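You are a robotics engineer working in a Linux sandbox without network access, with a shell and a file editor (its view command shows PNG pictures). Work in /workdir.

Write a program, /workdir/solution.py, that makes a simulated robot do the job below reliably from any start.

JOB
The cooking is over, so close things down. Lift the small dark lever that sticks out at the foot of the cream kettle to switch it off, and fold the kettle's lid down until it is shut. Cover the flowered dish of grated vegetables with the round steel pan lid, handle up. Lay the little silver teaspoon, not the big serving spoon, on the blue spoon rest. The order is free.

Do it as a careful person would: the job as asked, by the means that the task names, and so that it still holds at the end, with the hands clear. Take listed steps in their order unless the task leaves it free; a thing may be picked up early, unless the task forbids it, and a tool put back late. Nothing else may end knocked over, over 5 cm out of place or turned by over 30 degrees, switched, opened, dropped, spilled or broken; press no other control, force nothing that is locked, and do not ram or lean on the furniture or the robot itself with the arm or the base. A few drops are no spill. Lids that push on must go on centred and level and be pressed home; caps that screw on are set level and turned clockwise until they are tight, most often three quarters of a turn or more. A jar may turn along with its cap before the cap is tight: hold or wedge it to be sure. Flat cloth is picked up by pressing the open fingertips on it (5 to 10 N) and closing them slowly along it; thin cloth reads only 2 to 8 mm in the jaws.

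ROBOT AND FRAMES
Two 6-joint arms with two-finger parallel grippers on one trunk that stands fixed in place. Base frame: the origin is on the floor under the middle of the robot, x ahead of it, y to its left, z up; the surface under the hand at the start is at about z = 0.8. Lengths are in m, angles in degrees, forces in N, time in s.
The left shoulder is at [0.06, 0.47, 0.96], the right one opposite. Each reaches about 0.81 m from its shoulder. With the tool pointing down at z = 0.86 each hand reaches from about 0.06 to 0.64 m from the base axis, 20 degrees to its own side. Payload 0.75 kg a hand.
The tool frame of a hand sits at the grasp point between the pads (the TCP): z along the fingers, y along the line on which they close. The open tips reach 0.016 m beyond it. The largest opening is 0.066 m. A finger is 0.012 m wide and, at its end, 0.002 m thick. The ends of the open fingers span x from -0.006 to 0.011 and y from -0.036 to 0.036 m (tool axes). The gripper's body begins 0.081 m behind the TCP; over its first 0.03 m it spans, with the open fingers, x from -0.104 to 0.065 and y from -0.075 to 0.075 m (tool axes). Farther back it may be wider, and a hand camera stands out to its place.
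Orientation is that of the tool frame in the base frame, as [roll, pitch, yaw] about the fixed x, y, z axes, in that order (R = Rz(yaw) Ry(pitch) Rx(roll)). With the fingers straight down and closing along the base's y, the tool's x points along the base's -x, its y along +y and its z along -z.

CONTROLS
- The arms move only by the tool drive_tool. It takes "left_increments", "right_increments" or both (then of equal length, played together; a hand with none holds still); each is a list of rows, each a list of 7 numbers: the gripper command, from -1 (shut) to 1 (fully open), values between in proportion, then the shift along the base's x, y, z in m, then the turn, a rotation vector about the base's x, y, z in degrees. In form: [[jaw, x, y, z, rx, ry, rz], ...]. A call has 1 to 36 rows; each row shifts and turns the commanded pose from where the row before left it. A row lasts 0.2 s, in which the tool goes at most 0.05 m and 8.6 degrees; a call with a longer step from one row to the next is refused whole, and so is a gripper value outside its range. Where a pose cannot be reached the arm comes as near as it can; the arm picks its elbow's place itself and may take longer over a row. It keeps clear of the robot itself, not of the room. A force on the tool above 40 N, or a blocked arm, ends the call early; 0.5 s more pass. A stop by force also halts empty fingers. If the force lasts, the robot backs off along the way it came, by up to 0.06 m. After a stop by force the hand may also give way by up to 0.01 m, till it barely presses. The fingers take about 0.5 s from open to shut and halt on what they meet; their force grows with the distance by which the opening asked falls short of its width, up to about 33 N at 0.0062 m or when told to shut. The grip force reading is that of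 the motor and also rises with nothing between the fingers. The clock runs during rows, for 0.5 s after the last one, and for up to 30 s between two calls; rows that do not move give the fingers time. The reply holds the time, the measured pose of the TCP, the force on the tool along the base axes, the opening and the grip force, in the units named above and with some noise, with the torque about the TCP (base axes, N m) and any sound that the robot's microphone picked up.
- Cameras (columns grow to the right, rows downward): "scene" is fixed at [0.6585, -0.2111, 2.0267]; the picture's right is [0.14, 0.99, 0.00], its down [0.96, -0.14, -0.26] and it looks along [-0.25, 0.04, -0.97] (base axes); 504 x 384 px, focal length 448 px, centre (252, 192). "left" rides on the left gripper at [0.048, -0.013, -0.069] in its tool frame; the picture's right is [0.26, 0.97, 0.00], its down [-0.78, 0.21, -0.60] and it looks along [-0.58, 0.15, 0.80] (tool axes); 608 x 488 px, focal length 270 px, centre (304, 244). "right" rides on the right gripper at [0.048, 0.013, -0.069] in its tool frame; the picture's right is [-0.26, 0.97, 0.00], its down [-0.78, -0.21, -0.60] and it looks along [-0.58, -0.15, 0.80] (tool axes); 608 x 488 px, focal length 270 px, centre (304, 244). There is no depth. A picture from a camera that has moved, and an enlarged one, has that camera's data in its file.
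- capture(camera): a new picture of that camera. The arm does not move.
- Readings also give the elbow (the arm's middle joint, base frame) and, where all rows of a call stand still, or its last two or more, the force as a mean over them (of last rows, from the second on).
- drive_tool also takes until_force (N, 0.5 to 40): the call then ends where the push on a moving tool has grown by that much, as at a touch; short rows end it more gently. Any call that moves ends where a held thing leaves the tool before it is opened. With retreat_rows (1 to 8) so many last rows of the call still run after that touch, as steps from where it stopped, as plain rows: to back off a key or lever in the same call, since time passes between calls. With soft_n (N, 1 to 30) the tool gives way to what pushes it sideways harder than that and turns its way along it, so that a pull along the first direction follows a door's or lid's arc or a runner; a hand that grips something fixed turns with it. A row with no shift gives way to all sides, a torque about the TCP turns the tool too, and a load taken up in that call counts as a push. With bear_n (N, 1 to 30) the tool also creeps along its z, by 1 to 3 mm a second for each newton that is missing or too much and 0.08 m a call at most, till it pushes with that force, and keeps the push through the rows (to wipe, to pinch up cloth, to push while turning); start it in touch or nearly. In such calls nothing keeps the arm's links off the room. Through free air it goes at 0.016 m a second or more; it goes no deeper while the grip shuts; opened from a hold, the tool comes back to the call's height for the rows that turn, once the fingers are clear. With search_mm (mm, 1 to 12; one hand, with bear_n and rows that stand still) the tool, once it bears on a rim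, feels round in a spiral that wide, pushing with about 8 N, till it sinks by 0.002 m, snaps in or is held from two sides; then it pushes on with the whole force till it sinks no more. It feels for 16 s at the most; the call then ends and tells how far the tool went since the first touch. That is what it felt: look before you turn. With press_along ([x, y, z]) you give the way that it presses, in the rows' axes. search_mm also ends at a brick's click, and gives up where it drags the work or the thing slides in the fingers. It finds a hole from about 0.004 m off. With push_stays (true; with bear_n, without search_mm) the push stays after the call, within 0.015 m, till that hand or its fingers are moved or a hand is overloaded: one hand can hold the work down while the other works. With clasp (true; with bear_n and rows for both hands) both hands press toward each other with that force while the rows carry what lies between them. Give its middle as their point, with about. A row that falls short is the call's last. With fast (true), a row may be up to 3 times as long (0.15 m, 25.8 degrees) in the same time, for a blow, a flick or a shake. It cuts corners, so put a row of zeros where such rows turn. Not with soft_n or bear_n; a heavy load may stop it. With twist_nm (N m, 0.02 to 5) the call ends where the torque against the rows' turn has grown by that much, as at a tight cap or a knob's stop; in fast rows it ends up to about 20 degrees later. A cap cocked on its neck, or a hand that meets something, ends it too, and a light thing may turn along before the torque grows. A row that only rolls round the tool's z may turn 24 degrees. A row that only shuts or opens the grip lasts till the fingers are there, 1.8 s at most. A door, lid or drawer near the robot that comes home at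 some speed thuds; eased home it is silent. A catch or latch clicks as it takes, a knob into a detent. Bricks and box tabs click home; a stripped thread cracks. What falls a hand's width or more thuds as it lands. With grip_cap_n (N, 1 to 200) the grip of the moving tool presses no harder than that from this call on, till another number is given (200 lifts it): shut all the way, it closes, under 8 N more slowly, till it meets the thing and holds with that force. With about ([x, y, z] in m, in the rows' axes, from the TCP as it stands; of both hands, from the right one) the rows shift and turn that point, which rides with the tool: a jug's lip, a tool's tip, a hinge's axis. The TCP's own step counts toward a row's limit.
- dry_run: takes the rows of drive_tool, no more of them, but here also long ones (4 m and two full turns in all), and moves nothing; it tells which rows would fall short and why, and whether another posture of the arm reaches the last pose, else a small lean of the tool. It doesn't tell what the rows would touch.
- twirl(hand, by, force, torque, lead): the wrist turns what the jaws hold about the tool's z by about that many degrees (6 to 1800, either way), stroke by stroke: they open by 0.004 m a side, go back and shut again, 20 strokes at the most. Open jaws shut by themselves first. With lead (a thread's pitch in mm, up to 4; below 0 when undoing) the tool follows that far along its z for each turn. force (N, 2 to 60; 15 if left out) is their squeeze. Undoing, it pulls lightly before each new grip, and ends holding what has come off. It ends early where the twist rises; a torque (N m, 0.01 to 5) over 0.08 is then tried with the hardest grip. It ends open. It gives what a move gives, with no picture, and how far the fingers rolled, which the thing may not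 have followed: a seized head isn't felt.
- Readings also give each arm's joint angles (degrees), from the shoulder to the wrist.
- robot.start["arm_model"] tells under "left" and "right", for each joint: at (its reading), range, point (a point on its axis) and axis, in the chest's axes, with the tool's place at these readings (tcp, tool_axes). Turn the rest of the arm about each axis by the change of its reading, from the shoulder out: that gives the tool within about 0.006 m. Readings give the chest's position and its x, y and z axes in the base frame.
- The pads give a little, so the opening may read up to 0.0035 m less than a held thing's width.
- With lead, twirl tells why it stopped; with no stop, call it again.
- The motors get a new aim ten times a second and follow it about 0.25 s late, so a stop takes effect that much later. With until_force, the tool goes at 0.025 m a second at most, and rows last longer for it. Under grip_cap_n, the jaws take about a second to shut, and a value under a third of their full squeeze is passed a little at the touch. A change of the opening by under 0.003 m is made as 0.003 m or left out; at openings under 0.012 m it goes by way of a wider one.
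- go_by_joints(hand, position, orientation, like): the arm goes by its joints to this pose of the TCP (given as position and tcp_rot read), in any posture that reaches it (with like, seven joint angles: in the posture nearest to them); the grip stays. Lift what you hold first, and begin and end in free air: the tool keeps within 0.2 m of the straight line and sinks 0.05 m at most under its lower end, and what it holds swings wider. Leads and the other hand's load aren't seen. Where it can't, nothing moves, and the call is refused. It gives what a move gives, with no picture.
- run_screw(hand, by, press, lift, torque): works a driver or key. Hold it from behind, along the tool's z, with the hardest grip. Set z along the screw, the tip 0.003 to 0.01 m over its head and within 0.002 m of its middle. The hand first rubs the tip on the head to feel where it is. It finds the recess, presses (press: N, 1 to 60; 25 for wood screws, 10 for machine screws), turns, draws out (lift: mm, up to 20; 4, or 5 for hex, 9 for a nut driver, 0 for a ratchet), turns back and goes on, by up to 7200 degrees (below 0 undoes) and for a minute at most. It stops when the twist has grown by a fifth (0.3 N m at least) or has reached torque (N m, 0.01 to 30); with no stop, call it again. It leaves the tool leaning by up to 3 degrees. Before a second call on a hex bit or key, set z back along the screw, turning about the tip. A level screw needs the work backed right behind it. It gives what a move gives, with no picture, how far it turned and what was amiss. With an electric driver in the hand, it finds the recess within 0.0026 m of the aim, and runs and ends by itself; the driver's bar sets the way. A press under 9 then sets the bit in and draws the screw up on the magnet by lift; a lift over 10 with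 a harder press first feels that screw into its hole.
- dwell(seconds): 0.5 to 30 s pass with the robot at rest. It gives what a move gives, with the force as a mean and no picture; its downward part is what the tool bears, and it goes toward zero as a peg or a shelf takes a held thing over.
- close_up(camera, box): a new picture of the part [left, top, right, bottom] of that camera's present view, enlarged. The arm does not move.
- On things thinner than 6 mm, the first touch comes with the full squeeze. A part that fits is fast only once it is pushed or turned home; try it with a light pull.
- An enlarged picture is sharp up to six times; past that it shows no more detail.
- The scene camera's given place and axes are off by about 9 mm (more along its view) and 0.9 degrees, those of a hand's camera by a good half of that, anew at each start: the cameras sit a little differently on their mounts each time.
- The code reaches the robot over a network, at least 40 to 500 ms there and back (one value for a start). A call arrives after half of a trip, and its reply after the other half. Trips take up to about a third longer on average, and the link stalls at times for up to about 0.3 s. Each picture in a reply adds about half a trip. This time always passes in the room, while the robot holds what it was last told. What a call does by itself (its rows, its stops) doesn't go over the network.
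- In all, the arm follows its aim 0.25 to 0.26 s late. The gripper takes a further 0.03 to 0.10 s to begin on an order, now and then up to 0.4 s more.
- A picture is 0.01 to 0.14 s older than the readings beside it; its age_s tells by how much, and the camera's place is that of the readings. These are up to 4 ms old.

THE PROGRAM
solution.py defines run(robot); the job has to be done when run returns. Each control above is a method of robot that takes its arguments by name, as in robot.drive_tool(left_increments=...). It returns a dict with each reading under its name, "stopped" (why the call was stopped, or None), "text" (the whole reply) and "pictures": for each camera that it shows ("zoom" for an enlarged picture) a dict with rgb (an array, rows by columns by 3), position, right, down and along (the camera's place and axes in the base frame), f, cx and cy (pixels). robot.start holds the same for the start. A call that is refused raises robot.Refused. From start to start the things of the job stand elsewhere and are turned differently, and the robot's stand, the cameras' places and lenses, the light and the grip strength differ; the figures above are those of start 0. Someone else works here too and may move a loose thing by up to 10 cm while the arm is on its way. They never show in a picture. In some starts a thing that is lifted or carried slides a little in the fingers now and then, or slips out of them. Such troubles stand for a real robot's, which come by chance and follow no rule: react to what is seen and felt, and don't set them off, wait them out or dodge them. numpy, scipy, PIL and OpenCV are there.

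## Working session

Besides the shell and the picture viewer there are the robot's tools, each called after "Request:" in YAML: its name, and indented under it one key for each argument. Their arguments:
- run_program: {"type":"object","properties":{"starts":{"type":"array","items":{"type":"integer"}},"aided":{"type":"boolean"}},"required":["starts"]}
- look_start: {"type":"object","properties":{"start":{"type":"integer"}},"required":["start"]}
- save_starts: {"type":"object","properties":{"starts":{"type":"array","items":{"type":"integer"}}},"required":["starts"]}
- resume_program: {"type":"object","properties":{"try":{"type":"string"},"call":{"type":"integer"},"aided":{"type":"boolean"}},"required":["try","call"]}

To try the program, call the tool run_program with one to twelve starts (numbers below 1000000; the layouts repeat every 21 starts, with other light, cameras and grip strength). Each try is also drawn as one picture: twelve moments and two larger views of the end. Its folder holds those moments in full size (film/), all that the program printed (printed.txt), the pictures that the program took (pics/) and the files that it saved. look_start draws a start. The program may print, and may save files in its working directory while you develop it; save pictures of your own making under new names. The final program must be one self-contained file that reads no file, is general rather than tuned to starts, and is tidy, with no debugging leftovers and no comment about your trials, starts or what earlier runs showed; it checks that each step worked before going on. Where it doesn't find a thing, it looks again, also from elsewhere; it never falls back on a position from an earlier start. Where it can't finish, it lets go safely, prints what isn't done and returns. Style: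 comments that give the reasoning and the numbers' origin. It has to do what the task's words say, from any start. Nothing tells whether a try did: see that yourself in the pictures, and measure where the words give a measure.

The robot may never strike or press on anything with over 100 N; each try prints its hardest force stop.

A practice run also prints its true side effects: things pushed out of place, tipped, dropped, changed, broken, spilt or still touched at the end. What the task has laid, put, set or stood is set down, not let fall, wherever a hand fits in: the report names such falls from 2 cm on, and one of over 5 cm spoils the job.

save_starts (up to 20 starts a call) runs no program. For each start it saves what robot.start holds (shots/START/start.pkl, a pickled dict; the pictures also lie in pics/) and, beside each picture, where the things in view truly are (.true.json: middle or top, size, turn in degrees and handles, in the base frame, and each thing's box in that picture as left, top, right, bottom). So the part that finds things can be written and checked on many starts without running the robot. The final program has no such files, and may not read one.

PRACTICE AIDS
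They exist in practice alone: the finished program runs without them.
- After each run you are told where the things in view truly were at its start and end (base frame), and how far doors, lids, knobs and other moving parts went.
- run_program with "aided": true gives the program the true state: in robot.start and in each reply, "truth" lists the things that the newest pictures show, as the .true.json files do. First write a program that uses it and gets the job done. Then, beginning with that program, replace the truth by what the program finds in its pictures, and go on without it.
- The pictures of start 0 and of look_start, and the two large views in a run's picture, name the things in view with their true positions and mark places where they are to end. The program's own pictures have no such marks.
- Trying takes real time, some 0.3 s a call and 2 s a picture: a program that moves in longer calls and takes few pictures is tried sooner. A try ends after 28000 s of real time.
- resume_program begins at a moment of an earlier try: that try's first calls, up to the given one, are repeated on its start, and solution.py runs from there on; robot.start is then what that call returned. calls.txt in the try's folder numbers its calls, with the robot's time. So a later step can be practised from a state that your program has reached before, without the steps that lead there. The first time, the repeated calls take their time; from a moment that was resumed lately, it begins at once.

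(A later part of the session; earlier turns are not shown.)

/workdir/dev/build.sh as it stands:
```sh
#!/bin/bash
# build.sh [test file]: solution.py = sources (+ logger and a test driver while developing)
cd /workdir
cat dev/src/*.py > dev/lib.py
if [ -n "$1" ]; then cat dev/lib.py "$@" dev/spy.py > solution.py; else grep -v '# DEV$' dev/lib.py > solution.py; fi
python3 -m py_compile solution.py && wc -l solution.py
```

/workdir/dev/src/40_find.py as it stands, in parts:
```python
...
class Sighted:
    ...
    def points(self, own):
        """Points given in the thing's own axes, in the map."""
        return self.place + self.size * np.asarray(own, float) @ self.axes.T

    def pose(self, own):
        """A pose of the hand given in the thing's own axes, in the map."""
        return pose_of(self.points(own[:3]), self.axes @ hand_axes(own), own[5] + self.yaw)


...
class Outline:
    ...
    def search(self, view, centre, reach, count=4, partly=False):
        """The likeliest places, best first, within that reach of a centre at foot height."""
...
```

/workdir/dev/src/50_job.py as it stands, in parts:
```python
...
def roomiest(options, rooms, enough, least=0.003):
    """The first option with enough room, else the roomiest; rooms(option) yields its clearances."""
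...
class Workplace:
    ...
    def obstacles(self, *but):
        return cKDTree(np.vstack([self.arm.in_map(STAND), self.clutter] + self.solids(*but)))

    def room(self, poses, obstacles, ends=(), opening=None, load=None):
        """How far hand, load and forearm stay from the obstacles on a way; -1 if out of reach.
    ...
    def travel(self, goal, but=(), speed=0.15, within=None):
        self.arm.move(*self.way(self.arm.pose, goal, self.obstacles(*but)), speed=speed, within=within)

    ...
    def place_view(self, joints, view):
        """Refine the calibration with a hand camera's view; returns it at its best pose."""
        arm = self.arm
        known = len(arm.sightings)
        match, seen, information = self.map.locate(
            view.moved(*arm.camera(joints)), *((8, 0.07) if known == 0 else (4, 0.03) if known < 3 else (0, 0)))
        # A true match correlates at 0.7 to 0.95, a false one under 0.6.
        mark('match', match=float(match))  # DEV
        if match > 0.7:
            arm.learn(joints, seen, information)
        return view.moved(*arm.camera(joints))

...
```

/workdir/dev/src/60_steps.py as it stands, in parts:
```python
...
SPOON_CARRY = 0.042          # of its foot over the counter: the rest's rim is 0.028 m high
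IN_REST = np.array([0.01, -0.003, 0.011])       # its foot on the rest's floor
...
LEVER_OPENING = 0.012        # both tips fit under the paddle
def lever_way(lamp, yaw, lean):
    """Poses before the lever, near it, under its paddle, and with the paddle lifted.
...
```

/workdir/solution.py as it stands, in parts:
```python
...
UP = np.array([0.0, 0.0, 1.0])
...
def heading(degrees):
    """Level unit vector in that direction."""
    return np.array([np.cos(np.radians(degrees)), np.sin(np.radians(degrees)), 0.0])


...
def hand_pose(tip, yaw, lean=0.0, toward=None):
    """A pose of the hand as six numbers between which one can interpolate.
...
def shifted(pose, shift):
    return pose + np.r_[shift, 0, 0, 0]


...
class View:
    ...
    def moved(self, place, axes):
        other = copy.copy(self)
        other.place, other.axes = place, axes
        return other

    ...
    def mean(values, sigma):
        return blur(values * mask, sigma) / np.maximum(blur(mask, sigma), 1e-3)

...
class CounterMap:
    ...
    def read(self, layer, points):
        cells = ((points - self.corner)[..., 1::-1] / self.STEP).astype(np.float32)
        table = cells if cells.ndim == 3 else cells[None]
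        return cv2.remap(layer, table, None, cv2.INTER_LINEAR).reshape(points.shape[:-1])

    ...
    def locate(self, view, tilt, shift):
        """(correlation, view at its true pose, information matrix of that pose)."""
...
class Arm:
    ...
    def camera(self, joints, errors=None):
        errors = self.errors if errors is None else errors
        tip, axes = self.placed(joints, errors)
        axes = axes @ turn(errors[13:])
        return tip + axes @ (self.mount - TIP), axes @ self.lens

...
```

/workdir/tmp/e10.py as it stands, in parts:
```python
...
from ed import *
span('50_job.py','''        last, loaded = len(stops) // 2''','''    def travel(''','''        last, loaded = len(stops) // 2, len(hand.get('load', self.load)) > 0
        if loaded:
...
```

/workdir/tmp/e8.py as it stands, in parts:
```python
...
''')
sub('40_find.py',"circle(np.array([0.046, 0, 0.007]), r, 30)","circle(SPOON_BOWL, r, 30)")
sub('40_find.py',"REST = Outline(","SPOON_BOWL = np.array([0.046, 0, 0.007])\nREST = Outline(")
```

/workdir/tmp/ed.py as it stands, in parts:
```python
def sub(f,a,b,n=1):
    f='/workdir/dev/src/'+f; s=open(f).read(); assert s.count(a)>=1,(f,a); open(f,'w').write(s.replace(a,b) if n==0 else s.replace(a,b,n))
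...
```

```bash
cd /workdir; cat dev/src/60_steps.py
```

```text
# ---------------------------------------------------------------- picking up and setting down

def held(name, grip):
    """A thing's solid as seen from the tips, in the tool's axes."""
    return (SOLIDS[name] - grip[:3]) @ hand_axes(grip)


def look_again(place, name, outline):
    """Make sure with the hand camera that a thing is still there, and refine its place."""
    thing, view = place.things[name], place.look()
    seen = outline.fit(view, thing, partly=True)
    mark('pick', name=name, score=seen.score, d=seen.place - thing.place, yaw=seen.yaw - thing.yaw, tip=place.arm.tip, view=view)  # DEV
    # A thing fits with about 0.8 where it lies, 0.4 in a flat view, bare counter with 0.1.
    if seen.score < 0.25 or gap(seen.place, thing.place) > 0.015:
        raise Trouble('the %s is no longer where it was' % name)
    if seen.score > 0.65:
        place.things[name] = Sighted(seen.place, seen.yaw)


def pick_up(place, name, grip, opening, outline):
    """Come down on a thing, looking at each stage whether it is still there, and grip it.

    A thing that has fallen onto another has no outline to go by, as its height is unsure;
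    it is taken where the view from above has it.
    """
    arm = place.arm
    look = functools.partial(look_again, place, name, outline) if outline else place.look
    arm.set_opening(max(opening, 0.03))
    place.travel(backed(place.things[name].pose(grip), 0.05), within=0.003)
    # Creeping is for free air; the last stretch is short enough to come out right.
    for distance, within in ((0.02, 0.0015), (0.0, 0.003)):
        look()
        if arm.order != opening:
            arm.set_opening(opening)
        arm.move(backed(place.things[name].pose(grip), distance), speed=0.04, within=within)
    look()
    arm.set_opening(0.0)
    mark('grip', name=name, opening=arm.opening, tip=arm.tip - place.things[name].pose(grip)[:3])  # DEV
    check_hold(place, name)
    place.load, place.way_back = held(name, grip), [arm.pose]


def check_hold(place, name):
    # Empty jaws read 0; the spoon's handle and the lid's strap read 0.005.
    if place.arm.opening < 0.001:
        raise Trouble('the %s is not in the hand' % name)


def set_down(place, seat, wider=0.013):
    """Lower the load to a pose and open by that much.  No creeping here: it would press ever harder."""
    arm = place.arm
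    arm.move(seat, speed=0.03)
    if arm.tip[2] > seat[2] + 0.005:
        arm.move(seat)
    mark('down', view=arm.picture(), tip=arm.tip - seat[:3], force=arm.reply['right_contact_force'])  # DEV
    arm.set_opening(arm.opening + wider)
    place.load, place.way_back = np.zeros((0, 3)), []
    arm.move(backed(arm.pose, 0.045), speed=0.06)


# ---------------------------------------------------------------- the teaspoon

SPOON_OPENING = 0.02
# Places along the spoon to grip it at, and the tips' height there.  The first is its balance,
# where the handle arches 0.01 m off the counter; at the last it is only 0.004 m high.
STATIONS = np.array([[0.003, 0, 0.004], [-0.015, 0, 0.004], [0.018, 0, 0.004], [-0.035, 0, 0.001]])
SPOON_CARRY = 0.042          # of its foot over the counter: the rest's rim is 0.028 m high
IN_REST = np.array([0.01, -0.003, 0.011])       # its foot on the rest's floor


def depths_in_rest(place, points):
    """How far these points of the spoon lie within the rest's outline, seen from above."""
    left, right = np.split(np.float32(place.things['rest'].points(REST.edge)[:, :2]), 2)
    rim = np.vstack([left, right[::-1]])
    return np.array([cv2.pointPolygonTest(rim, (x, y), True) for x, y, _ in place.things['spoon'].points(points)])


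def spoon_plans(spoon, rest, stations):
    """(grip, seat) pairs, the plainest first: bowl in bowl, and with an upright hand.

    The hand leans along the spoon to keep clear of what stands near, or at the first
    station, where the fingers get under the handle, even across it.
    """
    along = [(0, 0)] + [(lean, way) for lean in (12, 24, 35) for way in (0, 180)]
    across = [(lean, way) for lean in (12, 24, 33, 42) for way in (90, 270, 45, 135, 225, 315)]
    for station, leans in [(station, along) for station in stations] + [(stations[0], across)]:
        for reverse, (lean, way) in itertools.product((0, 180), leans):
            tip = station + 0.006 * np.sin(np.radians(lean)) * UP
            pairs = [(yaw, wrap(rest.yaw + reverse - spoon.yaw) + more)
                     for yaw in wrap(spoon.yaw, 180) + np.array([-180, 0, 180]) for more in (-360, 0, 360)]
            # The wrist is in the middle of its range at a yaw of 45 degrees there, of 20 at the rest.
            for yaw, swing in sorted(pairs, key=lambda p: max(abs(p[0] - 45), abs(p[0] + p[1] - 20))):
                if abs(yaw - 45) < 170 and abs(yaw + swing - 20) < 170:
                    yield (hand_pose(tip, yaw - spoon.yaw, lean, way),
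                           Sighted(rest.points(IN_REST), spoon.yaw + swing))


def spoon_plan(place, stations, *ignored):
    """The grip and the seat that leave the hand room."""
    spoon, rest = place.things['spoon'], place.things['rest']
    obstacles = place.obstacles('spoon', *ignored), place.obstacles('spoon', 'rest')

    def rooms(plan):
        for thing, others in zip((spoon, plan[1]), obstacles):
            pose = thing.pose(plan[0])
            yield place.room([backed(pose, 0.05), pose], others, opening=SPOON_OPENING)

    return roomiest(spoon_plans(spoon, rest, stations), rooms, 0.01, 0.004)


def spoon_lift(place, pose):
    """The pose that the spoon is lifted to: where there is room, in from the counter's edge."""
    raised, others = backed(pose, -SPOON_CARRY / hand_axes(pose)[2, 2]), place.obstacles('spoon')
    for inward in np.arange(place.edge + OFF_EDGE - raised[0], 0.003, -0.01):
        if place.room([pose, shifted(raised, [inward, 0, 0])], others) > LOADED_ROOM:
            return shifted(raised, [inward, 0, 0])
    return raised


def lay_spoon(place):
    arm, rest = place.arm, place.things['rest']
    on_rim = np.mean(depths_in_rest(place, SPOON.edge) > 0.003) > 0.15
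    try:
        grip, seat = spoon_plan(place, STATIONS)
    except Trouble:
        if not on_rim:
            raise
        # It has fallen across the rest's rim and too little sticks out: take it on the rest's floor.
        place.things['spoon'].place[2] = TOP + 0.009
        grip, seat = spoon_plan(place, [STATIONS[depths_in_rest(place, STATIONS).argmax()]], 'rest')
    mark('plan', grip=grip, seat=seat, across=on_rim, spoon=place.things['spoon'])  # DEV
    pick_up(place, 'spoon', grip, SPOON_OPENING, None if on_rim else SPOON)
    raised = spoon_lift(place, arm.pose)
    place.way_back.insert(0, raised)
    arm.move(raised, speed=0.06)
    check_hold(place, 'spoon')
    mark('lifted', view=arm.picture())  # DEV
    place.travel(shifted(seat.pose(grip), (SPOON_CARRY - IN_REST[2]) * UP), but=['spoon'], speed=0.1, within=0.002)
    check_hold(place, 'spoon')
    view = place.look()
    seen = REST.fit(view, rest, partly=True)
    mark('rest', score=seen.score, d=seen.place - rest.place, yaw=seen.yaw - rest.yaw, view=view)  # DEV
    if seen.score < 0.5 or gap(seen.place, rest.place) > 0.02:
        raise Trouble('the rest is no longer where it was')
    set_down(place, seat.pose(grip))


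def spoon_laid(place):
    """The rest bears the spoon: its balance lies well within the rim, and its bowl is over it too."""
    if place.missing & {'spoon', 'rest'}:
        return False
    balance, bowl = depths_in_rest(place, [STATIONS[0], SPOON_BOWL])
    return balance > 0.008 and bowl > 0


# ---------------------------------------------------------------- the kettle's lever and lid

LEVER_OPENING = 0.012        # both tips fit under the paddle


def lever_way(lamp, yaw, lean):
    """Poses before the lever, near it, under its paddle, and with the paddle lifted.

    The paddle ends 0.0145 m before the lamp and rises by 0.013 m.  Only the upper corners of
    the tips go under it: any deeper, the fingers' sloping backs would push the kettle.
    """
    return [hand_pose(lamp - back * heading(yaw) + rise * UP, yaw, lean - less)
            for back, rise, less in ((0.055, 0.03, 12), (0.032, -0.02, 0), (0.014, -0.02, 0), (0.0135, -0.006, 0))]


def lift_lever(place):
    arm, kettle = place.arm, place.things['kettle']
    lamp, others = find_lamp(place.view, kettle), place.obstacles('kettle')
    lamp = kettle.points(LAMP) if lamp is None else lamp
    ahead = wrap(kettle.yaw + LEVER_BEARING - 180)
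    yaw, lean = roomiest(((ahead + off, lean) for lean in (50, 42) for off in (0, -12, 12, -25, 25)),
                         lambda way: [place.room(lever_way(lamp, *way), others, opening=LEVER_OPENING)], 0.008)
    mark('plan', yaw=yaw, lean=lean, lamp=lamp - kettle.points(LAMP))  # DEV
    arm.set_opening(FULL_OPENING)
    place.travel(lever_way(lamp, yaw, lean)[0], within=0.003)
    view = place.look()
    seen = find_lamp(view, kettle)
    if seen is not None:
        # The view from above tells best how far off the lamp is, this one its side and height.
        ray = seen - view.place
        seen = view.place + ray * gap(lamp, view.place) / gap(seen, view.place)
        mark('seen', d=seen - lamp)  # DEV
        lamp = seen
    elif place.lever_lifted:
        return
    # If the paddle slid off the tips before, they go 0.002 m deeper each time.
    before, near, under, lifted = lever_way(lamp + 0.002 * place.attempt * heading(yaw), yaw, lean)
    arm.set_opening(LEVER_OPENING)
    arm.move(near, speed=0.06, within=0.0015)
    try:
        arm.move(under, speed=0.03)
        mark('under', tip=(arm.tip - lamp) @ turn(np.radians(yaw) * UP))  # DEV
        for _ in range(3):
            arm.move(lifted, speed=0.02)
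            mark('up', tip=(arm.tip - lamp) @ turn(np.radians(yaw) * UP), heard=arm.reply.get('heard'))  # DEV
            if 'click' in str(arm.reply.get('heard')):
                break
    finally:
        # The way out is level, whatever happened: going up would tip the kettle.
        arm.move(shifted(arm.pose, -0.03 * heading(yaw) - 0.002 * UP), before, speed=0.06)
    arm.set_opening(FULL_OPENING)
    if find_lamp(place.look(), kettle) is not None:
        raise Trouble('the lamp still shines')
    place.lever_lifted = True


def lever_off(place):
    return place.lever_lifted and find_lamp(place.view, place.things['kettle']) is None


def flap_way(kettle, yaw, lean):
    """The tips' way behind the lid as it folds down: beside its knob, which would catch them."""
    def at(angle, off):
        return Sighted(kettle.place, wrap(kettle.yaw)).pose(
            hand_pose(swung(np.array([0.012, 0.032, 0.223 + off]), angle), yaw, lean))

    angles = np.linspace(WIDE_OPEN, 0, 7)
    return [at(angles[0], 0.04)] + [at(angle, 0) for angle in angles] + [at(0, 0.04)]


def fold_flap(place):
    arm, kettle, others = place.arm, place.things['kettle'], place.obstacles('kettle')
    hand = roomiest(itertools.product((-20, -35, 0), (45, 55, 62, 70)),
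                    lambda hand: [place.room(flap_way(kettle, *hand), others, opening=0.004)], ROOMY)
    mark('plan', hand=hand)  # DEV
    way = flap_way(kettle, *hand)
    arm.set_opening(0.004)
    place.travel(way[0], within=0.003)
    arm.move(*way[1:-1], speed=0.05)
    mark('pressed', tip=arm.tip - way[-2][:3], heard=arm.reply.get('heard'))  # DEV
    arm.move(way[-1], speed=0.06)
    place.flap_pushed = True


def flap_shut(place):
    return 'kettle' not in place.missing and not place.things['kettle'].is_open


# ---------------------------------------------------------------- the pan lid

LID_OPENING = 0.045
LID_CARRY = 0.07             # of its rim over the counter: the dish is 0.05 m high


def lid_grips(lid, shoulder):
    """Grips on the middle of the strap, over the lid's balance, leaning along the strap."""
    outward = bearing(lid.place - shoulder)
    yaw = outward + wrap(lid.yaw - outward, 180) - lid.yaw
    askew = wrap(outward - lid.yaw - yaw)
    for way, lean in itertools.product(yaw + np.array([0, 10, askew / 2, askew]), (38, 45, 30, 52, 58, 20, 0)):
        fingers_way = hand_axes(hand_pose(UP, yaw, lean, way))[:, 2]
        yield hand_pose(0.031 * UP + 0.011 * fingers_way, yaw, lean, way)


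def over(lid, grip, centre, swing=0):
    """The hand's pose that carries the lid level over a place, turned by 'swing'."""
    return Sighted(at_height(centre, TOP + LID_CARRY), lid.yaw + swing).pose(grip)


def lid_lifts(lid, grip):
    """Ways to lift the lid: it first slides out from under what may hang over it."""
    for distance in (0, 0.02, 0.035, 0.05, 0.07, 0.09):
        for way in range(0, 360, 20) if distance else [0]:
            slide = distance * heading(way)
            yield [shifted(lid.pose(grip), slide + 0.003 * UP), over(lid, grip, lid.place + slide)]


def lid_plan(place):
    """(grip, swing on the way, pose after sliding, pose after lifting)."""
    lid, dish = place.things['lid'], place.things['dish']
    others, but_dish, nothing = place.obstacles('lid'), place.obstacles('lid', 'dish'), place.obstacles(*place.things)
    grips = list(lid_grips(lid, place.arm.chain.shoulder))

    @functools.lru_cache(None)
    def approach(which):
        pose = lid.pose(grips[which])
        return place.room([backed(pose, 0.05), pose], others, opening=LID_OPENING)

    def grip_rooms(option):
        which, swing = option
        goal = over(lid, grips[which], dish.place, swing)
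        # The hand's camera must stay over the dish's rim, 0.005 m above the lid's foot.
        yield ((GRIPPER - TIP) @ hand_axes(goal)[2]).min() + grips[which][2] - 0.005
        yield approach(which)
        yield place.room([goal, shifted(goal, (ON_DISH - LID_CARRY) * UP)], but_dish, opening=LID_OPENING)
        yield place.room([over(lid, grips[which], lid.place), goal], nothing, opening=0.005)

    which, swing = roomiest(itertools.product(range(len(grips)), (0, -20, 20, -40, 40, -60, 60)), grip_rooms, 0.018)
    grip, lifts = grips[which], lid_lifts(lid, grips[which])
    if is_raised(lid):
        # It lies on the dish, which a slide would drag along.
        return grip, swing, *next(lifts)
    hand = dict(opening=0.005, load=held('lid', grip))
    return grip, swing, *roomiest(lifts, lambda lift: [place.room(lift, others, **hand)], 0.02)


def cover_dish(place):
    arm, lid, dish = place.arm, place.things['lid'], place.things['dish']
    grip, swing, slid, raised = lid_plan(place)
    mark('plan', grip=grip, swing=swing, slide=(slid - lid.pose(grip))[:3])  # DEV
    pick_up(place, 'lid', grip, LID_OPENING, None if is_raised(lid) else LID)
    arm.move(shifted(arm.pose, 0.003 * UP), slid, speed=0.04)
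    place.way_back = [raised, slid]
    arm.move(raised, speed=0.06)
    for _ in range(4):
        check_hold(place, 'lid')
        goal = over(lid, grip, dish.place, swing)
        place.travel(goal, but=['lid', 'dish'], speed=0.1, within=0.003)
        foot = Sighted(arm.tip - goal[:3] + at_height(dish.place, TOP + LID_CARRY))
        view = place.from_above(dish.place + ON_DISH * UP, 0.17)
        # The lid may have slid in the fingers; where the hand hides its grooves, it is taken not to have.
        seen = best_of([fit_grooves(view, foot, 0.025)], 0.15) or foot
        slip = seen.place - foot.place
        mark('over', above=copy.deepcopy(view), view=arm.picture(), slip=slip, seen=seen, opening=arm.opening)  # DEV
        found = find_dish_under(view, seen, dish, 0.004)
        mark('dish', found=found, d=found and found.place - dish.place)  # DEV
        if not found or gap(found.place, dish.place) < 0.01:
            break
        dish = place.things['dish'] = found
    else:
        raise Trouble('the dish does not stay put')
    check_hold(place, 'lid')
    if gap(slip, np.zeros(3)) > 0.003:
        arm.move(shifted(goal, -slip), speed=0.04, within=0.002)
    set_down(place, shifted(goal, (ON_DISH - LID_CARRY) * UP - slip), wider=0.04)


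def dish_covered(place):
    if place.missing & {'lid', 'dish'}:
        return False
    return gap(place.things['lid'].place, place.things['dish'].place) < 0.01


# ---------------------------------------------------------------- the whole job

# What is to hold at the end, its check, the step for it and the things that this needs.
# The spoon goes first, as it may lie in the way to the lever.  The lever goes before the
# kettle's lid, as the shut kettle would come to the boil and switch itself off.
Step = collections.namedtuple('Step', 'aim done act needs')
STEPS = (Step('the teaspoon on the rest', spoon_laid, lay_spoon, frozenset({'spoon', 'rest'})),
         Step('the kettle switched off', lever_off, lift_lever, frozenset({'kettle'})),
         Step("the kettle's lid shut", flap_shut, fold_flap, frozenset({'kettle'})),
         Step('the dish covered', dish_covered, cover_dish, frozenset({'lid', 'dish'})))
TRIES = 6


def let_go(place):
    """After trouble: put back what is still held, or else draw the hand off what it has lost."""
    arm = place.arm
    if place.way_back and arm.opening > 0.001:
        above, seat = place.way_back[0], place.way_back[-1]
        try:
            place.travel(above, but=['spoon', 'lid'], speed=0.1)
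            set_down(place, seat)
        except Trouble:
            # No way back: down till it touches, here.  15 N is clear of the joints' friction.
            with contextlib.suppress(Trouble):
                arm.drive([[-1, 0, 0, min(seat[2] - arm.tip[2], 0) / 12, 0, 0, 0]] * 12, until_force=15)
            arm.set_opening(arm.opening + 0.013)
    place.load, place.way_back = np.zeros((0, 3)), []
    away = backed(arm.pose, 0.04)
    if place.room([away], place.obstacles('spoon', 'lid')) > 0.005:
        with contextlib.suppress(Trouble):
            arm.move(away, speed=0.06)


def stand_aside(place):
    """Clear the view; where there is no roomy way, first rise and draw in toward the shoulder."""
    arm = place.arm
    for _ in range(3):
        if place.visit(ASIDE):
            return
        inward = heading(bearing(arm.chain.shoulder - arm.tip))
        arm.move(shifted(arm.pose, 0.03 * UP + 0.02 * inward), speed=0.04)
    raise Trouble('the hand finds no way aside')


def work(place):
    """Do the first step that is not done, look at the outcome, and so on."""
    tries = collections.Counter()
    # The hand starts higher than all on the counter, and is clear of it before it sinks.
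    place.arm.move(hand_pose([0.27, -0.45, 1.1], 0), ASIDE, speed=0.2)
    place.survey()
    place.calibrate()
    while True:
        place.seek()
        doable = [step for step in STEPS if not step.done(place) and tries[step] < TRIES]
        if not doable:
            return
        step = doable[0]
        place.attempt = tries[step]
        tries[step] += 1
        mark('step', aim=step.aim)  # DEV
        if step.needs & place.missing:
            print('%s: not found: %s' % (step.aim, ', '.join(sorted(step.needs & place.missing))))
            tries[step] += 2                 # each search is long, and much like the one before
        else:
            try:
                step.act(place)
            except Trouble as trouble:
                print('%s: %s' % (step.aim, trouble))
                mark('trouble', t=str(trouble)[:90])  # DEV
                let_go(place)
        stand_aside(place)
        place.survey()


def run(robot):
    place = Workplace(robot)
    try:
        work(place)
    except Trouble as trouble:
        print('Giving up:', trouble)
    for step in STEPS:
        if step.needs & place.missing or not step.done(place):
            print('Not done:', step.aim)
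```

```bash
cd /workdir; dev/build.sh; awk 'length>110 {c++} END {print c}' solution.py; awk 'length>100 {c++} END {print c}' solution.py; awk 'length>110 {print FILENAME":"FNR": "length}' dev/src/*.py | wc -l; awk 'length>110 {print FNR": "length": "$0}' solution.py; python3 -m pyflakes solution.py 2>&1 | head; python3 -m pycodestyle --version; cat dev/t_0.py; cat dev/spy.py
```

```text
1818 solution.py
11
55
14
815: 111:         steps = np.mean(np.sqrt(inner[..., 0]) * np.tanh(np.linalg.norm((inner - outer)[..., 1:], axis=-1)), 0)
1206: 112:     return np.vstack([raster[heights >= z] + (z - 0.01) * UP for z in (0.005, 0.02, 0.035, 0.055, 0.075, 0.09)])
1287: 114:                  for pose in (start, goal) for rise in (0, 0.025, 0.08, 0.2) for inward in (0, 0.08, 0.16, -0.06)]
1390: 112:             view.moved(*arm.camera(joints)), *((8, 0.07) if known == 0 else (4, 0.03) if known < 3 else (0, 0)))
1486: 114:     return np.array([cv2.pointPolygonTest(rim, (x, y), True) for x, y, _ in place.things['spoon'].points(points)])
1547: 115:     place.travel(shifted(seat.pose(grip), (SPOON_CARRY - IN_REST[2]) * UP), but=['spoon'], speed=0.1, within=0.002)
1576: 115:             for back, rise, less in ((0.055, 0.03, 12), (0.032, -0.02, 0), (0.014, -0.02, 0), (0.0135, -0.006, 0))]
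1585: 111:                          lambda way: [place.room(lever_way(lamp, *way), others, opening=LEVER_OPENING)], 0.008)
1657: 111:     for way, lean in itertools.product(yaw + np.array([0, 10, askew / 2, askew]), (38, 45, 30, 52, 58, 20, 0)):
1678: 118:     others, but_dish, nothing = place.obstacles('lid'), place.obstacles('lid', 'dish'), place.obstacles(*place.things)
1695: 116:     which, swing = roomiest(itertools.product(range(len(grips)), (0, -20, 20, -40, 40, -60, 60)), grip_rooms, 0.018)
python3.13: No module named pyflakes

import pickle as _pk, traceback as _tb, time as _time
LOG={'calls':[],'notes':[]}
def _strip(r):
    r=dict(r)
    if r.get('pictures'): r['pictures']={k:{a:(b if a!='rgb' else cv2.imencode('.png',b)[1]) for a,b in p.items()} for k,p in r['pictures'].items()}
    return r
def _flat(v):
    if isinstance(v,View): return v.__dict__|{'_view':1,'rgb':cv2.imencode('.png',v.rgb.clip(0,255).astype(np.uint8))[1],'free':cv2.imencode('.png',v.free.astype(np.uint8))[1]}
    if isinstance(v,Sighted): return dict(v.__dict__,_sighted=1)
    if isinstance(v,dict): return {a:_flat(b) for a,b in v.items()}
    return v
def mark(tag,**k): LOG['notes'].append((len(LOG['calls']),tag,_flat(k)))
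class Spy:
    def __init__(s,r): s._r=r; s.start=r.start; s.Refused=r.Refused; s.truth={}; s._t(r.start); LOG['start']=_strip(r.start)
    def _t(s,r):
        for t in r.get('truth') or []: s.truth[t['name']]=t
    def __getattr__(s,n):
        f=getattr(s._r,n)
        def g(**k):
            try: r=f(**k)
            except s.Refused as e:
                LOG['calls'].append((n,k,{'refused':str(e)})); raise
            s._t(r); LOG['calls'].append((n,k,_strip(r))); return r
        return g
_run=run
def run(robot):
    t=_time.process_time()
    try: _run(Spy(robot))
    except Exception: print(_tb.format_exc()[-1500:])
    print('calls',len(LOG['calls']),'pics',sum(c[0] in('capture','close_up') for c in LOG['calls']),'cpu %.0f'%(_time.process_time()-t))
    _pk.dump(LOG,open('log.pkl','wb'))
python3.13: No module named pycodestyle
```

```bash
cd /workdir; cat tmp/ed.py; cat > tmp/tidy1.py <<'EOF'
import sys; sys.path.insert(0,'tmp')
from ed import *
sub('40_find.py', """        steps = np.mean(np.sqrt(inner[..., 0]) * np.tanh(np.linalg.norm((inner - outer)[..., 1:], axis=-1)), 0)
""", """        unlike = np.tanh(np.linalg.norm((inner - outer)[..., 1:], axis=-1))
        steps = np.mean(np.sqrt(inner[..., 0]) * unlike, 0)
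""")
sub('50_job.py', """    return np.vstack([raster[heights >= z] + (z - 0.01) * UP for z in (0.005, 0.02, 0.035, 0.055, 0.075, 0.09)])
""", """    levels = (0.005, 0.02, 0.035, 0.055, 0.075, 0.09)
    return np.vstack([raster[heights >= z] + (z - 0.01) * UP for z in levels])
""")
sub('50_job.py', """                 for pose in (start, goal) for rise in (0, 0.025, 0.08, 0.2) for inward in (0, 0.08, 0.16, -0.06)]
""", """                 for pose in (start, goal)
                 for rise in (0, 0.025, 0.08, 0.2) for inward in (0, 0.08, 0.16, -0.06)]
""")
sub('50_job.py', """        match, seen, information = self.map.locate(
            view.moved(*arm.camera(joints)), *((8, 0.07) if known == 0 else (4, 0.03) if known < 3 else (0, 0)))
""", """        # Uncalibrated, the camera may be 8 degrees and 0.07 m off; each sighting narrows that.
        tilt, shift = (8, 0.07) if known == 0 else (4, 0.03) if known < 3 else (0, 0)
        match, seen, information = self.map.locate(view.moved(*arm.camera(joints)), tilt, shift)
""")
sub('60_steps.py', """    return np.array([cv2.pointPolygonTest(rim, (x, y), True) for x, y, _ in place.things['spoon'].points(points)])
""", """    points = place.things['spoon'].points(points)
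    return np.array([cv2.pointPolygonTest(rim, (x, y), True) for x, y, _ in points])
""")
sub('60_steps.py', """    place.travel(shifted(seat.pose(grip), (SPOON_CARRY - IN_REST[2]) * UP), but=['spoon'], speed=0.1, within=0.002)
""", """    above = shifted(seat.pose(grip), (SPOON_CARRY - IN_REST[2]) * UP)
    place.travel(above, but=['spoon'], speed=0.1, within=0.002)
""")
sub('60_steps.py', """    return [hand_pose(lamp - back * heading(yaw) + rise * UP, yaw, lean - less)
            for back, rise, less in ((0.055, 0.03, 12), (0.032, -0.02, 0), (0.014, -0.02, 0), (0.0135, -0.006, 0))]
""", """    stages = ((0.055, 0.03, 12), (0.032, -0.02, 0), (0.014, -0.02, 0), (0.0135, -0.006, 0))
    return [hand_pose(lamp - back * heading(yaw) + rise * UP, yaw, lean - less)
            for back, rise, less in stages]
""")
sub('60_steps.py', """    yaw, lean = roomiest(((ahead + off, lean) for lean in (50, 42) for off in (0, -12, 12, -25, 25)),
                         lambda way: [place.room(lever_way(lamp, *way), others, opening=LEVER_OPENING)], 0.008)
""", """    yaw, lean = roomiest(
        ((ahead + off, lean) for lean in (50, 42) for off in (0, -12, 12, -25, 25)),
        lambda way: [place.room(lever_way(lamp, *way), others, opening=LEVER_OPENING)], 0.008)
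""")
sub('60_steps.py', """    for way, lean in itertools.product(yaw + np.array([0, 10, askew / 2, askew]), (38, 45, 30, 52, 58, 20, 0)):
""", """    ways = yaw + np.array([0, 10, askew / 2, askew])
    for way, lean in itertools.product(ways, (38, 45, 30, 52, 58, 20, 0)):
""")
sub('60_steps.py', """    others, but_dish, nothing = place.obstacles('lid'), place.obstacles('lid', 'dish'), place.obstacles(*place.things)
""", """    others, but_dish = place.obstacles('lid'), place.obstacles('lid', 'dish')
    clutter = place.obstacles(*place.things)
""")
sub('60_steps.py', """goal], nothing, opening=0.005)""", """goal], clutter, opening=0.005)""")
sub('60_steps.py', """    which, swing = roomiest(itertools.product(range(len(grips)), (0, -20, 20, -40, 40, -60, 60)), grip_rooms, 0.018)
""", """    options = itertools.product(range(len(grips)), (0, -20, 20, -40, 40, -60, 60))
    which, swing = roomiest(options, grip_rooms, 0.018)
""")
EOF
python3 tmp/tidy1.py; dev/build.sh; awk 'length>100 {print FNR": "length": "$0}' solution.py
cat > tmp/unused.py <<'EOF'
import ast,re,sys
src=open('solution.py').read(); t=ast.parse(src)
names=[]
for n in ast.walk(t):
    if isinstance(n,(ast.FunctionDef,ast.ClassDef)): names.append(n.name)
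for n in t.body:
    if isinstance(n,ast.Assign):
        for x in ast.walk(n.targets[0]):
            if isinstance(x,ast.Name): names.append(x.id)
    if isinstance(n,(ast.Import,ast.ImportFrom)): names+= [a.asname or a.name for a in n.names]
used={}
for n in ast.walk(t):
    if isinstance(n,ast.Name) and isinstance(n.ctx,ast.Load): used[n.id]=used.get(n.id,0)+1
    if isinstance(n,ast.Attribute) and isinstance(n.ctx,ast.Load): used[n.attr]=used.get(n.attr,0)+1
print('unused',[n for n in names if n not in used])
# unused locals / args, undefined
import builtins
glob=set(names)|set(dir(builtins))
for f in ast.walk(t):
    if isinstance(f,ast.FunctionDef):
        st={x.id for x in ast.walk(f) if isinstance(x,ast.Name) and isinstance(x.ctx,ast.Store)}|{a.arg for x in ast.walk(f) if isinstance(x,ast.arguments) for a in x.args+x.kwonlyargs+([x.vararg] if x.vararg else [])+([x.kwarg] if x.kwarg else [])}
        ld={x.id for x in ast.walk(f) if isinstance(x,ast.Name) and isinstance(x.ctx,ast.Load)}
        u=st-ld-{'_','self'}
        if u: print(f.name,'unused local',u)
attrs={x.attr for x in ast.walk(t) if isinstance(x,ast.Attribute) and isinstance(x.ctx,ast.Store)}
print('unused attrs',[a for a in attrs if a not in used])
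print([l for l in src.splitlines() if re.search(r'\bmark\(|truth|DEV|\bopen\(',l)])
EOF
python3 tmp/unused.py
```

```text
def sub(f,a,b,n=1):
    f='/workdir/dev/src/'+f; s=open(f).read(); assert s.count(a)>=1,(f,a); open(f,'w').write(s.replace(a,b) if n==0 else s.replace(a,b,n))
def span(f,a,b,new):
    f='/workdir/dev/src/'+f; s=open(f).read(); i=s.index(a); j=s.index(b,i) if b else len(s); open(f,'w').write(s[:i]+new+s[j:])
1829 solution.py
103: 101:     pose = hand_pose(tip, 0, np.degrees(np.arccos(np.clip(-axes[2, 2], -1, 1))), bearing(axes[:, 2]))
123: 109:         count = np.ceil(max(np.linalg.norm((b - a)[:3]) / (0.2 * speed), np.linalg.norm((b - a)[3:]) / 6, 1))
263: 101:             _, peak, _, (column, row) = cv2.minMaxLoc(cv2.matchTemplate(ground, piece, cv2.TM_CCORR))
276: 102:         slopes = [cv2.Sobel(layer, cv2.CV_32F, *d, scale=1 / 8 / self.STEP) for d in ((0, 1), (1, 0))]
434: 101:             lambda m: np.r_[clear * np.sum((finger_edges(view, m, opening)[0] - edges) * normals, 1),
473: 105:         return self.PIVOT + errors[6:9] + (1 + errors[12]) * (points - self.PIVOT) @ turn(errors[9:12]).T
499: 101:         return pose_of(*self.placed(self.joints), np.degrees(waist - roll - forearm * np.cos(wrist)))
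513: 102:             lambda e: np.concatenate([self.misfit(s, e) for s in self.sightings] + [e / self.SPREAD]),
566: 101:             reply = self.robot.drive_tool(right_increments=np.array(rows, float).tolist(), **options)
589: 106:             parts = int(np.ceil(max(np.linalg.norm(step[:3]) / 0.048, np.linalg.norm(step[3:]) / 8.4, 1)))
616: 106:             stuck = (np.abs(self.joints - before) < 0.3 * np.abs(miss)) & (np.abs(miss) > np.radians(0.1))
762: 108:         means = self.parts @ (steps * seen) / np.maximum(self.parts @ (1.0 * seen), 0.6 * self.parts.sum(1))
791: 101:                 cells = np.int32(np.round(Sighted(np.zeros(3), yaw).points(own[part]) / step)) + half
853: 107: STIRRER = Outline(arc(-0.092, 0.008, 0.008, 0.255, 180, 90) + [(0.072, 0.0065, 0.152), (0.1, 0.02, 0.135)],
867: 106:     points = np.array([Sighted(lid.place, yaw, 1, lid.tilt).points(strip).reshape(-1, 3) for yaw in yaws])
876: 109:     rings = np.vstack([circle(0.005 * UP, GROOVES + off, 60) for off in (-0.0042, -0.002, 0, 0.002, 0.0042)])
882: 102:         depths = np.tanh((np.minimum(tones[:, :-2:2], tones[:, 2::2]) - tones[:, 1::2]) / 0.1).mean(1)
899: 106:         sides = [cv2.warpAffine(light, np.c_[np.eye(2), side * heading(across)[1::-1]], light.shape[::-1])
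914: 105:         return Sighted(view.on_level(view.project(middle), TOP + height + 0.005) - 0.005 * UP, tilt=tilt)
929: 109:     points = thing.points(np.vstack([circle(np.array(own_centre), radius * r, 30) for r in (0.3, 0.6, 0.9)]))
997: 101: # ---------------------------------------------------------------- solids, as points on their surface
1070: 101: MOUTH = np.vstack([lathe((0.061, 0.212), (0, 0.212)), rod([0.05, 0, 0.2], [0.078, 0, 0.206], 0.007)])
1096: 101:     """How much of a drawing of the kettle from above has the right colour, less how much has not."""
1129: 101:     """The kettle in a view from above; 'is_open' tells of its lid, which rests wide open or shut."""
1206: 104:                 heights[cv2.dilate(blob, np.ones((9, 9))) > 0] = 0.09        # knobs stand out by 0.02 m
1270: 102:             room = min(obstacles.query(pose[:3] + solid @ axes.T, distance_upper_bound=0.04)[0].min(),
1271: 105:                        obstacles.query(np.linspace(*arm.bones(joints)[1:], 8))[0].min() - FOREARM_RADIUS,
1277: 102:             if all(room < there - 0.004 + 0.2 * np.linalg.norm((pose - end) * ([1] * 3 + [0.002] * 3))
1288: 105:         stops = [shifted(pose, rise * UP + inward * heading(bearing(self.arm.chain.shoulder - pose[:3])))
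1304: 103:                 outside = min(start[0], goal[0], self.edge + OFF_EDGE) - min(stops[i][0] for i in pair)
1318: 103:         self.arm.move(*self.way(self.arm.pose, goal, self.obstacles(*but)), speed=speed, within=within)
1350: 103:             # A centred lid leaves only 0.005 m of the rim, so the mask must not be wider than the lid.
1385: 106:                 self.find(self.missing.copy(), view, at_height(pose, TOP) + 0.08 * heading(pose[5]), 0.25)
1466: 104:     """Lower the load to a pose and open by that much.  No creeping here: it would press ever harder."""
1506: 107:                      for yaw in wrap(spoon.yaw, 180) + np.array([-180, 0, 180]) for more in (-360, 0, 360)]
1507: 102:             # The wrist is in the middle of its range at a yaw of 45 degrees there, of 20 at the rest.
1508: 102:             for yaw, swing in sorted(pairs, key=lambda p: max(abs(p[0] - 45), abs(p[0] + p[1] - 20))):
1544: 101:         # It has fallen across the rest's rim and too little sticks out: take it on the rest's floor.
1563: 102:     """The rest bears the spoon: its balance lies well within the rim, and its bowl is over it too."""
1641: 101:                     lambda hand: [place.room(flap_way(kettle, *hand), others, opening=0.004)], ROOMY)
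1702: 106:         yield place.room([goal, shifted(goal, (ON_DISH - LID_CARRY) * UP)], but_dish, opening=LID_OPENING)
1728: 106:         # The lid may have slid in the fingers; where the hand hides its grooves, it is taken not to have.
1773: 104:                 arm.drive([[-1, 0, 0, min(seat[2] - arm.tip[2], 0) / 12, 0, 0, 0]] * 12, until_force=15)
unused ['__init__', '__init__', '__init__', '__init__', '__init__', '__init__', '__init__']
unused attrs []
[]
```

```bash
cd /workdir; dev/build.sh dev/t_0.py
```

```text
1884 solution.py
```

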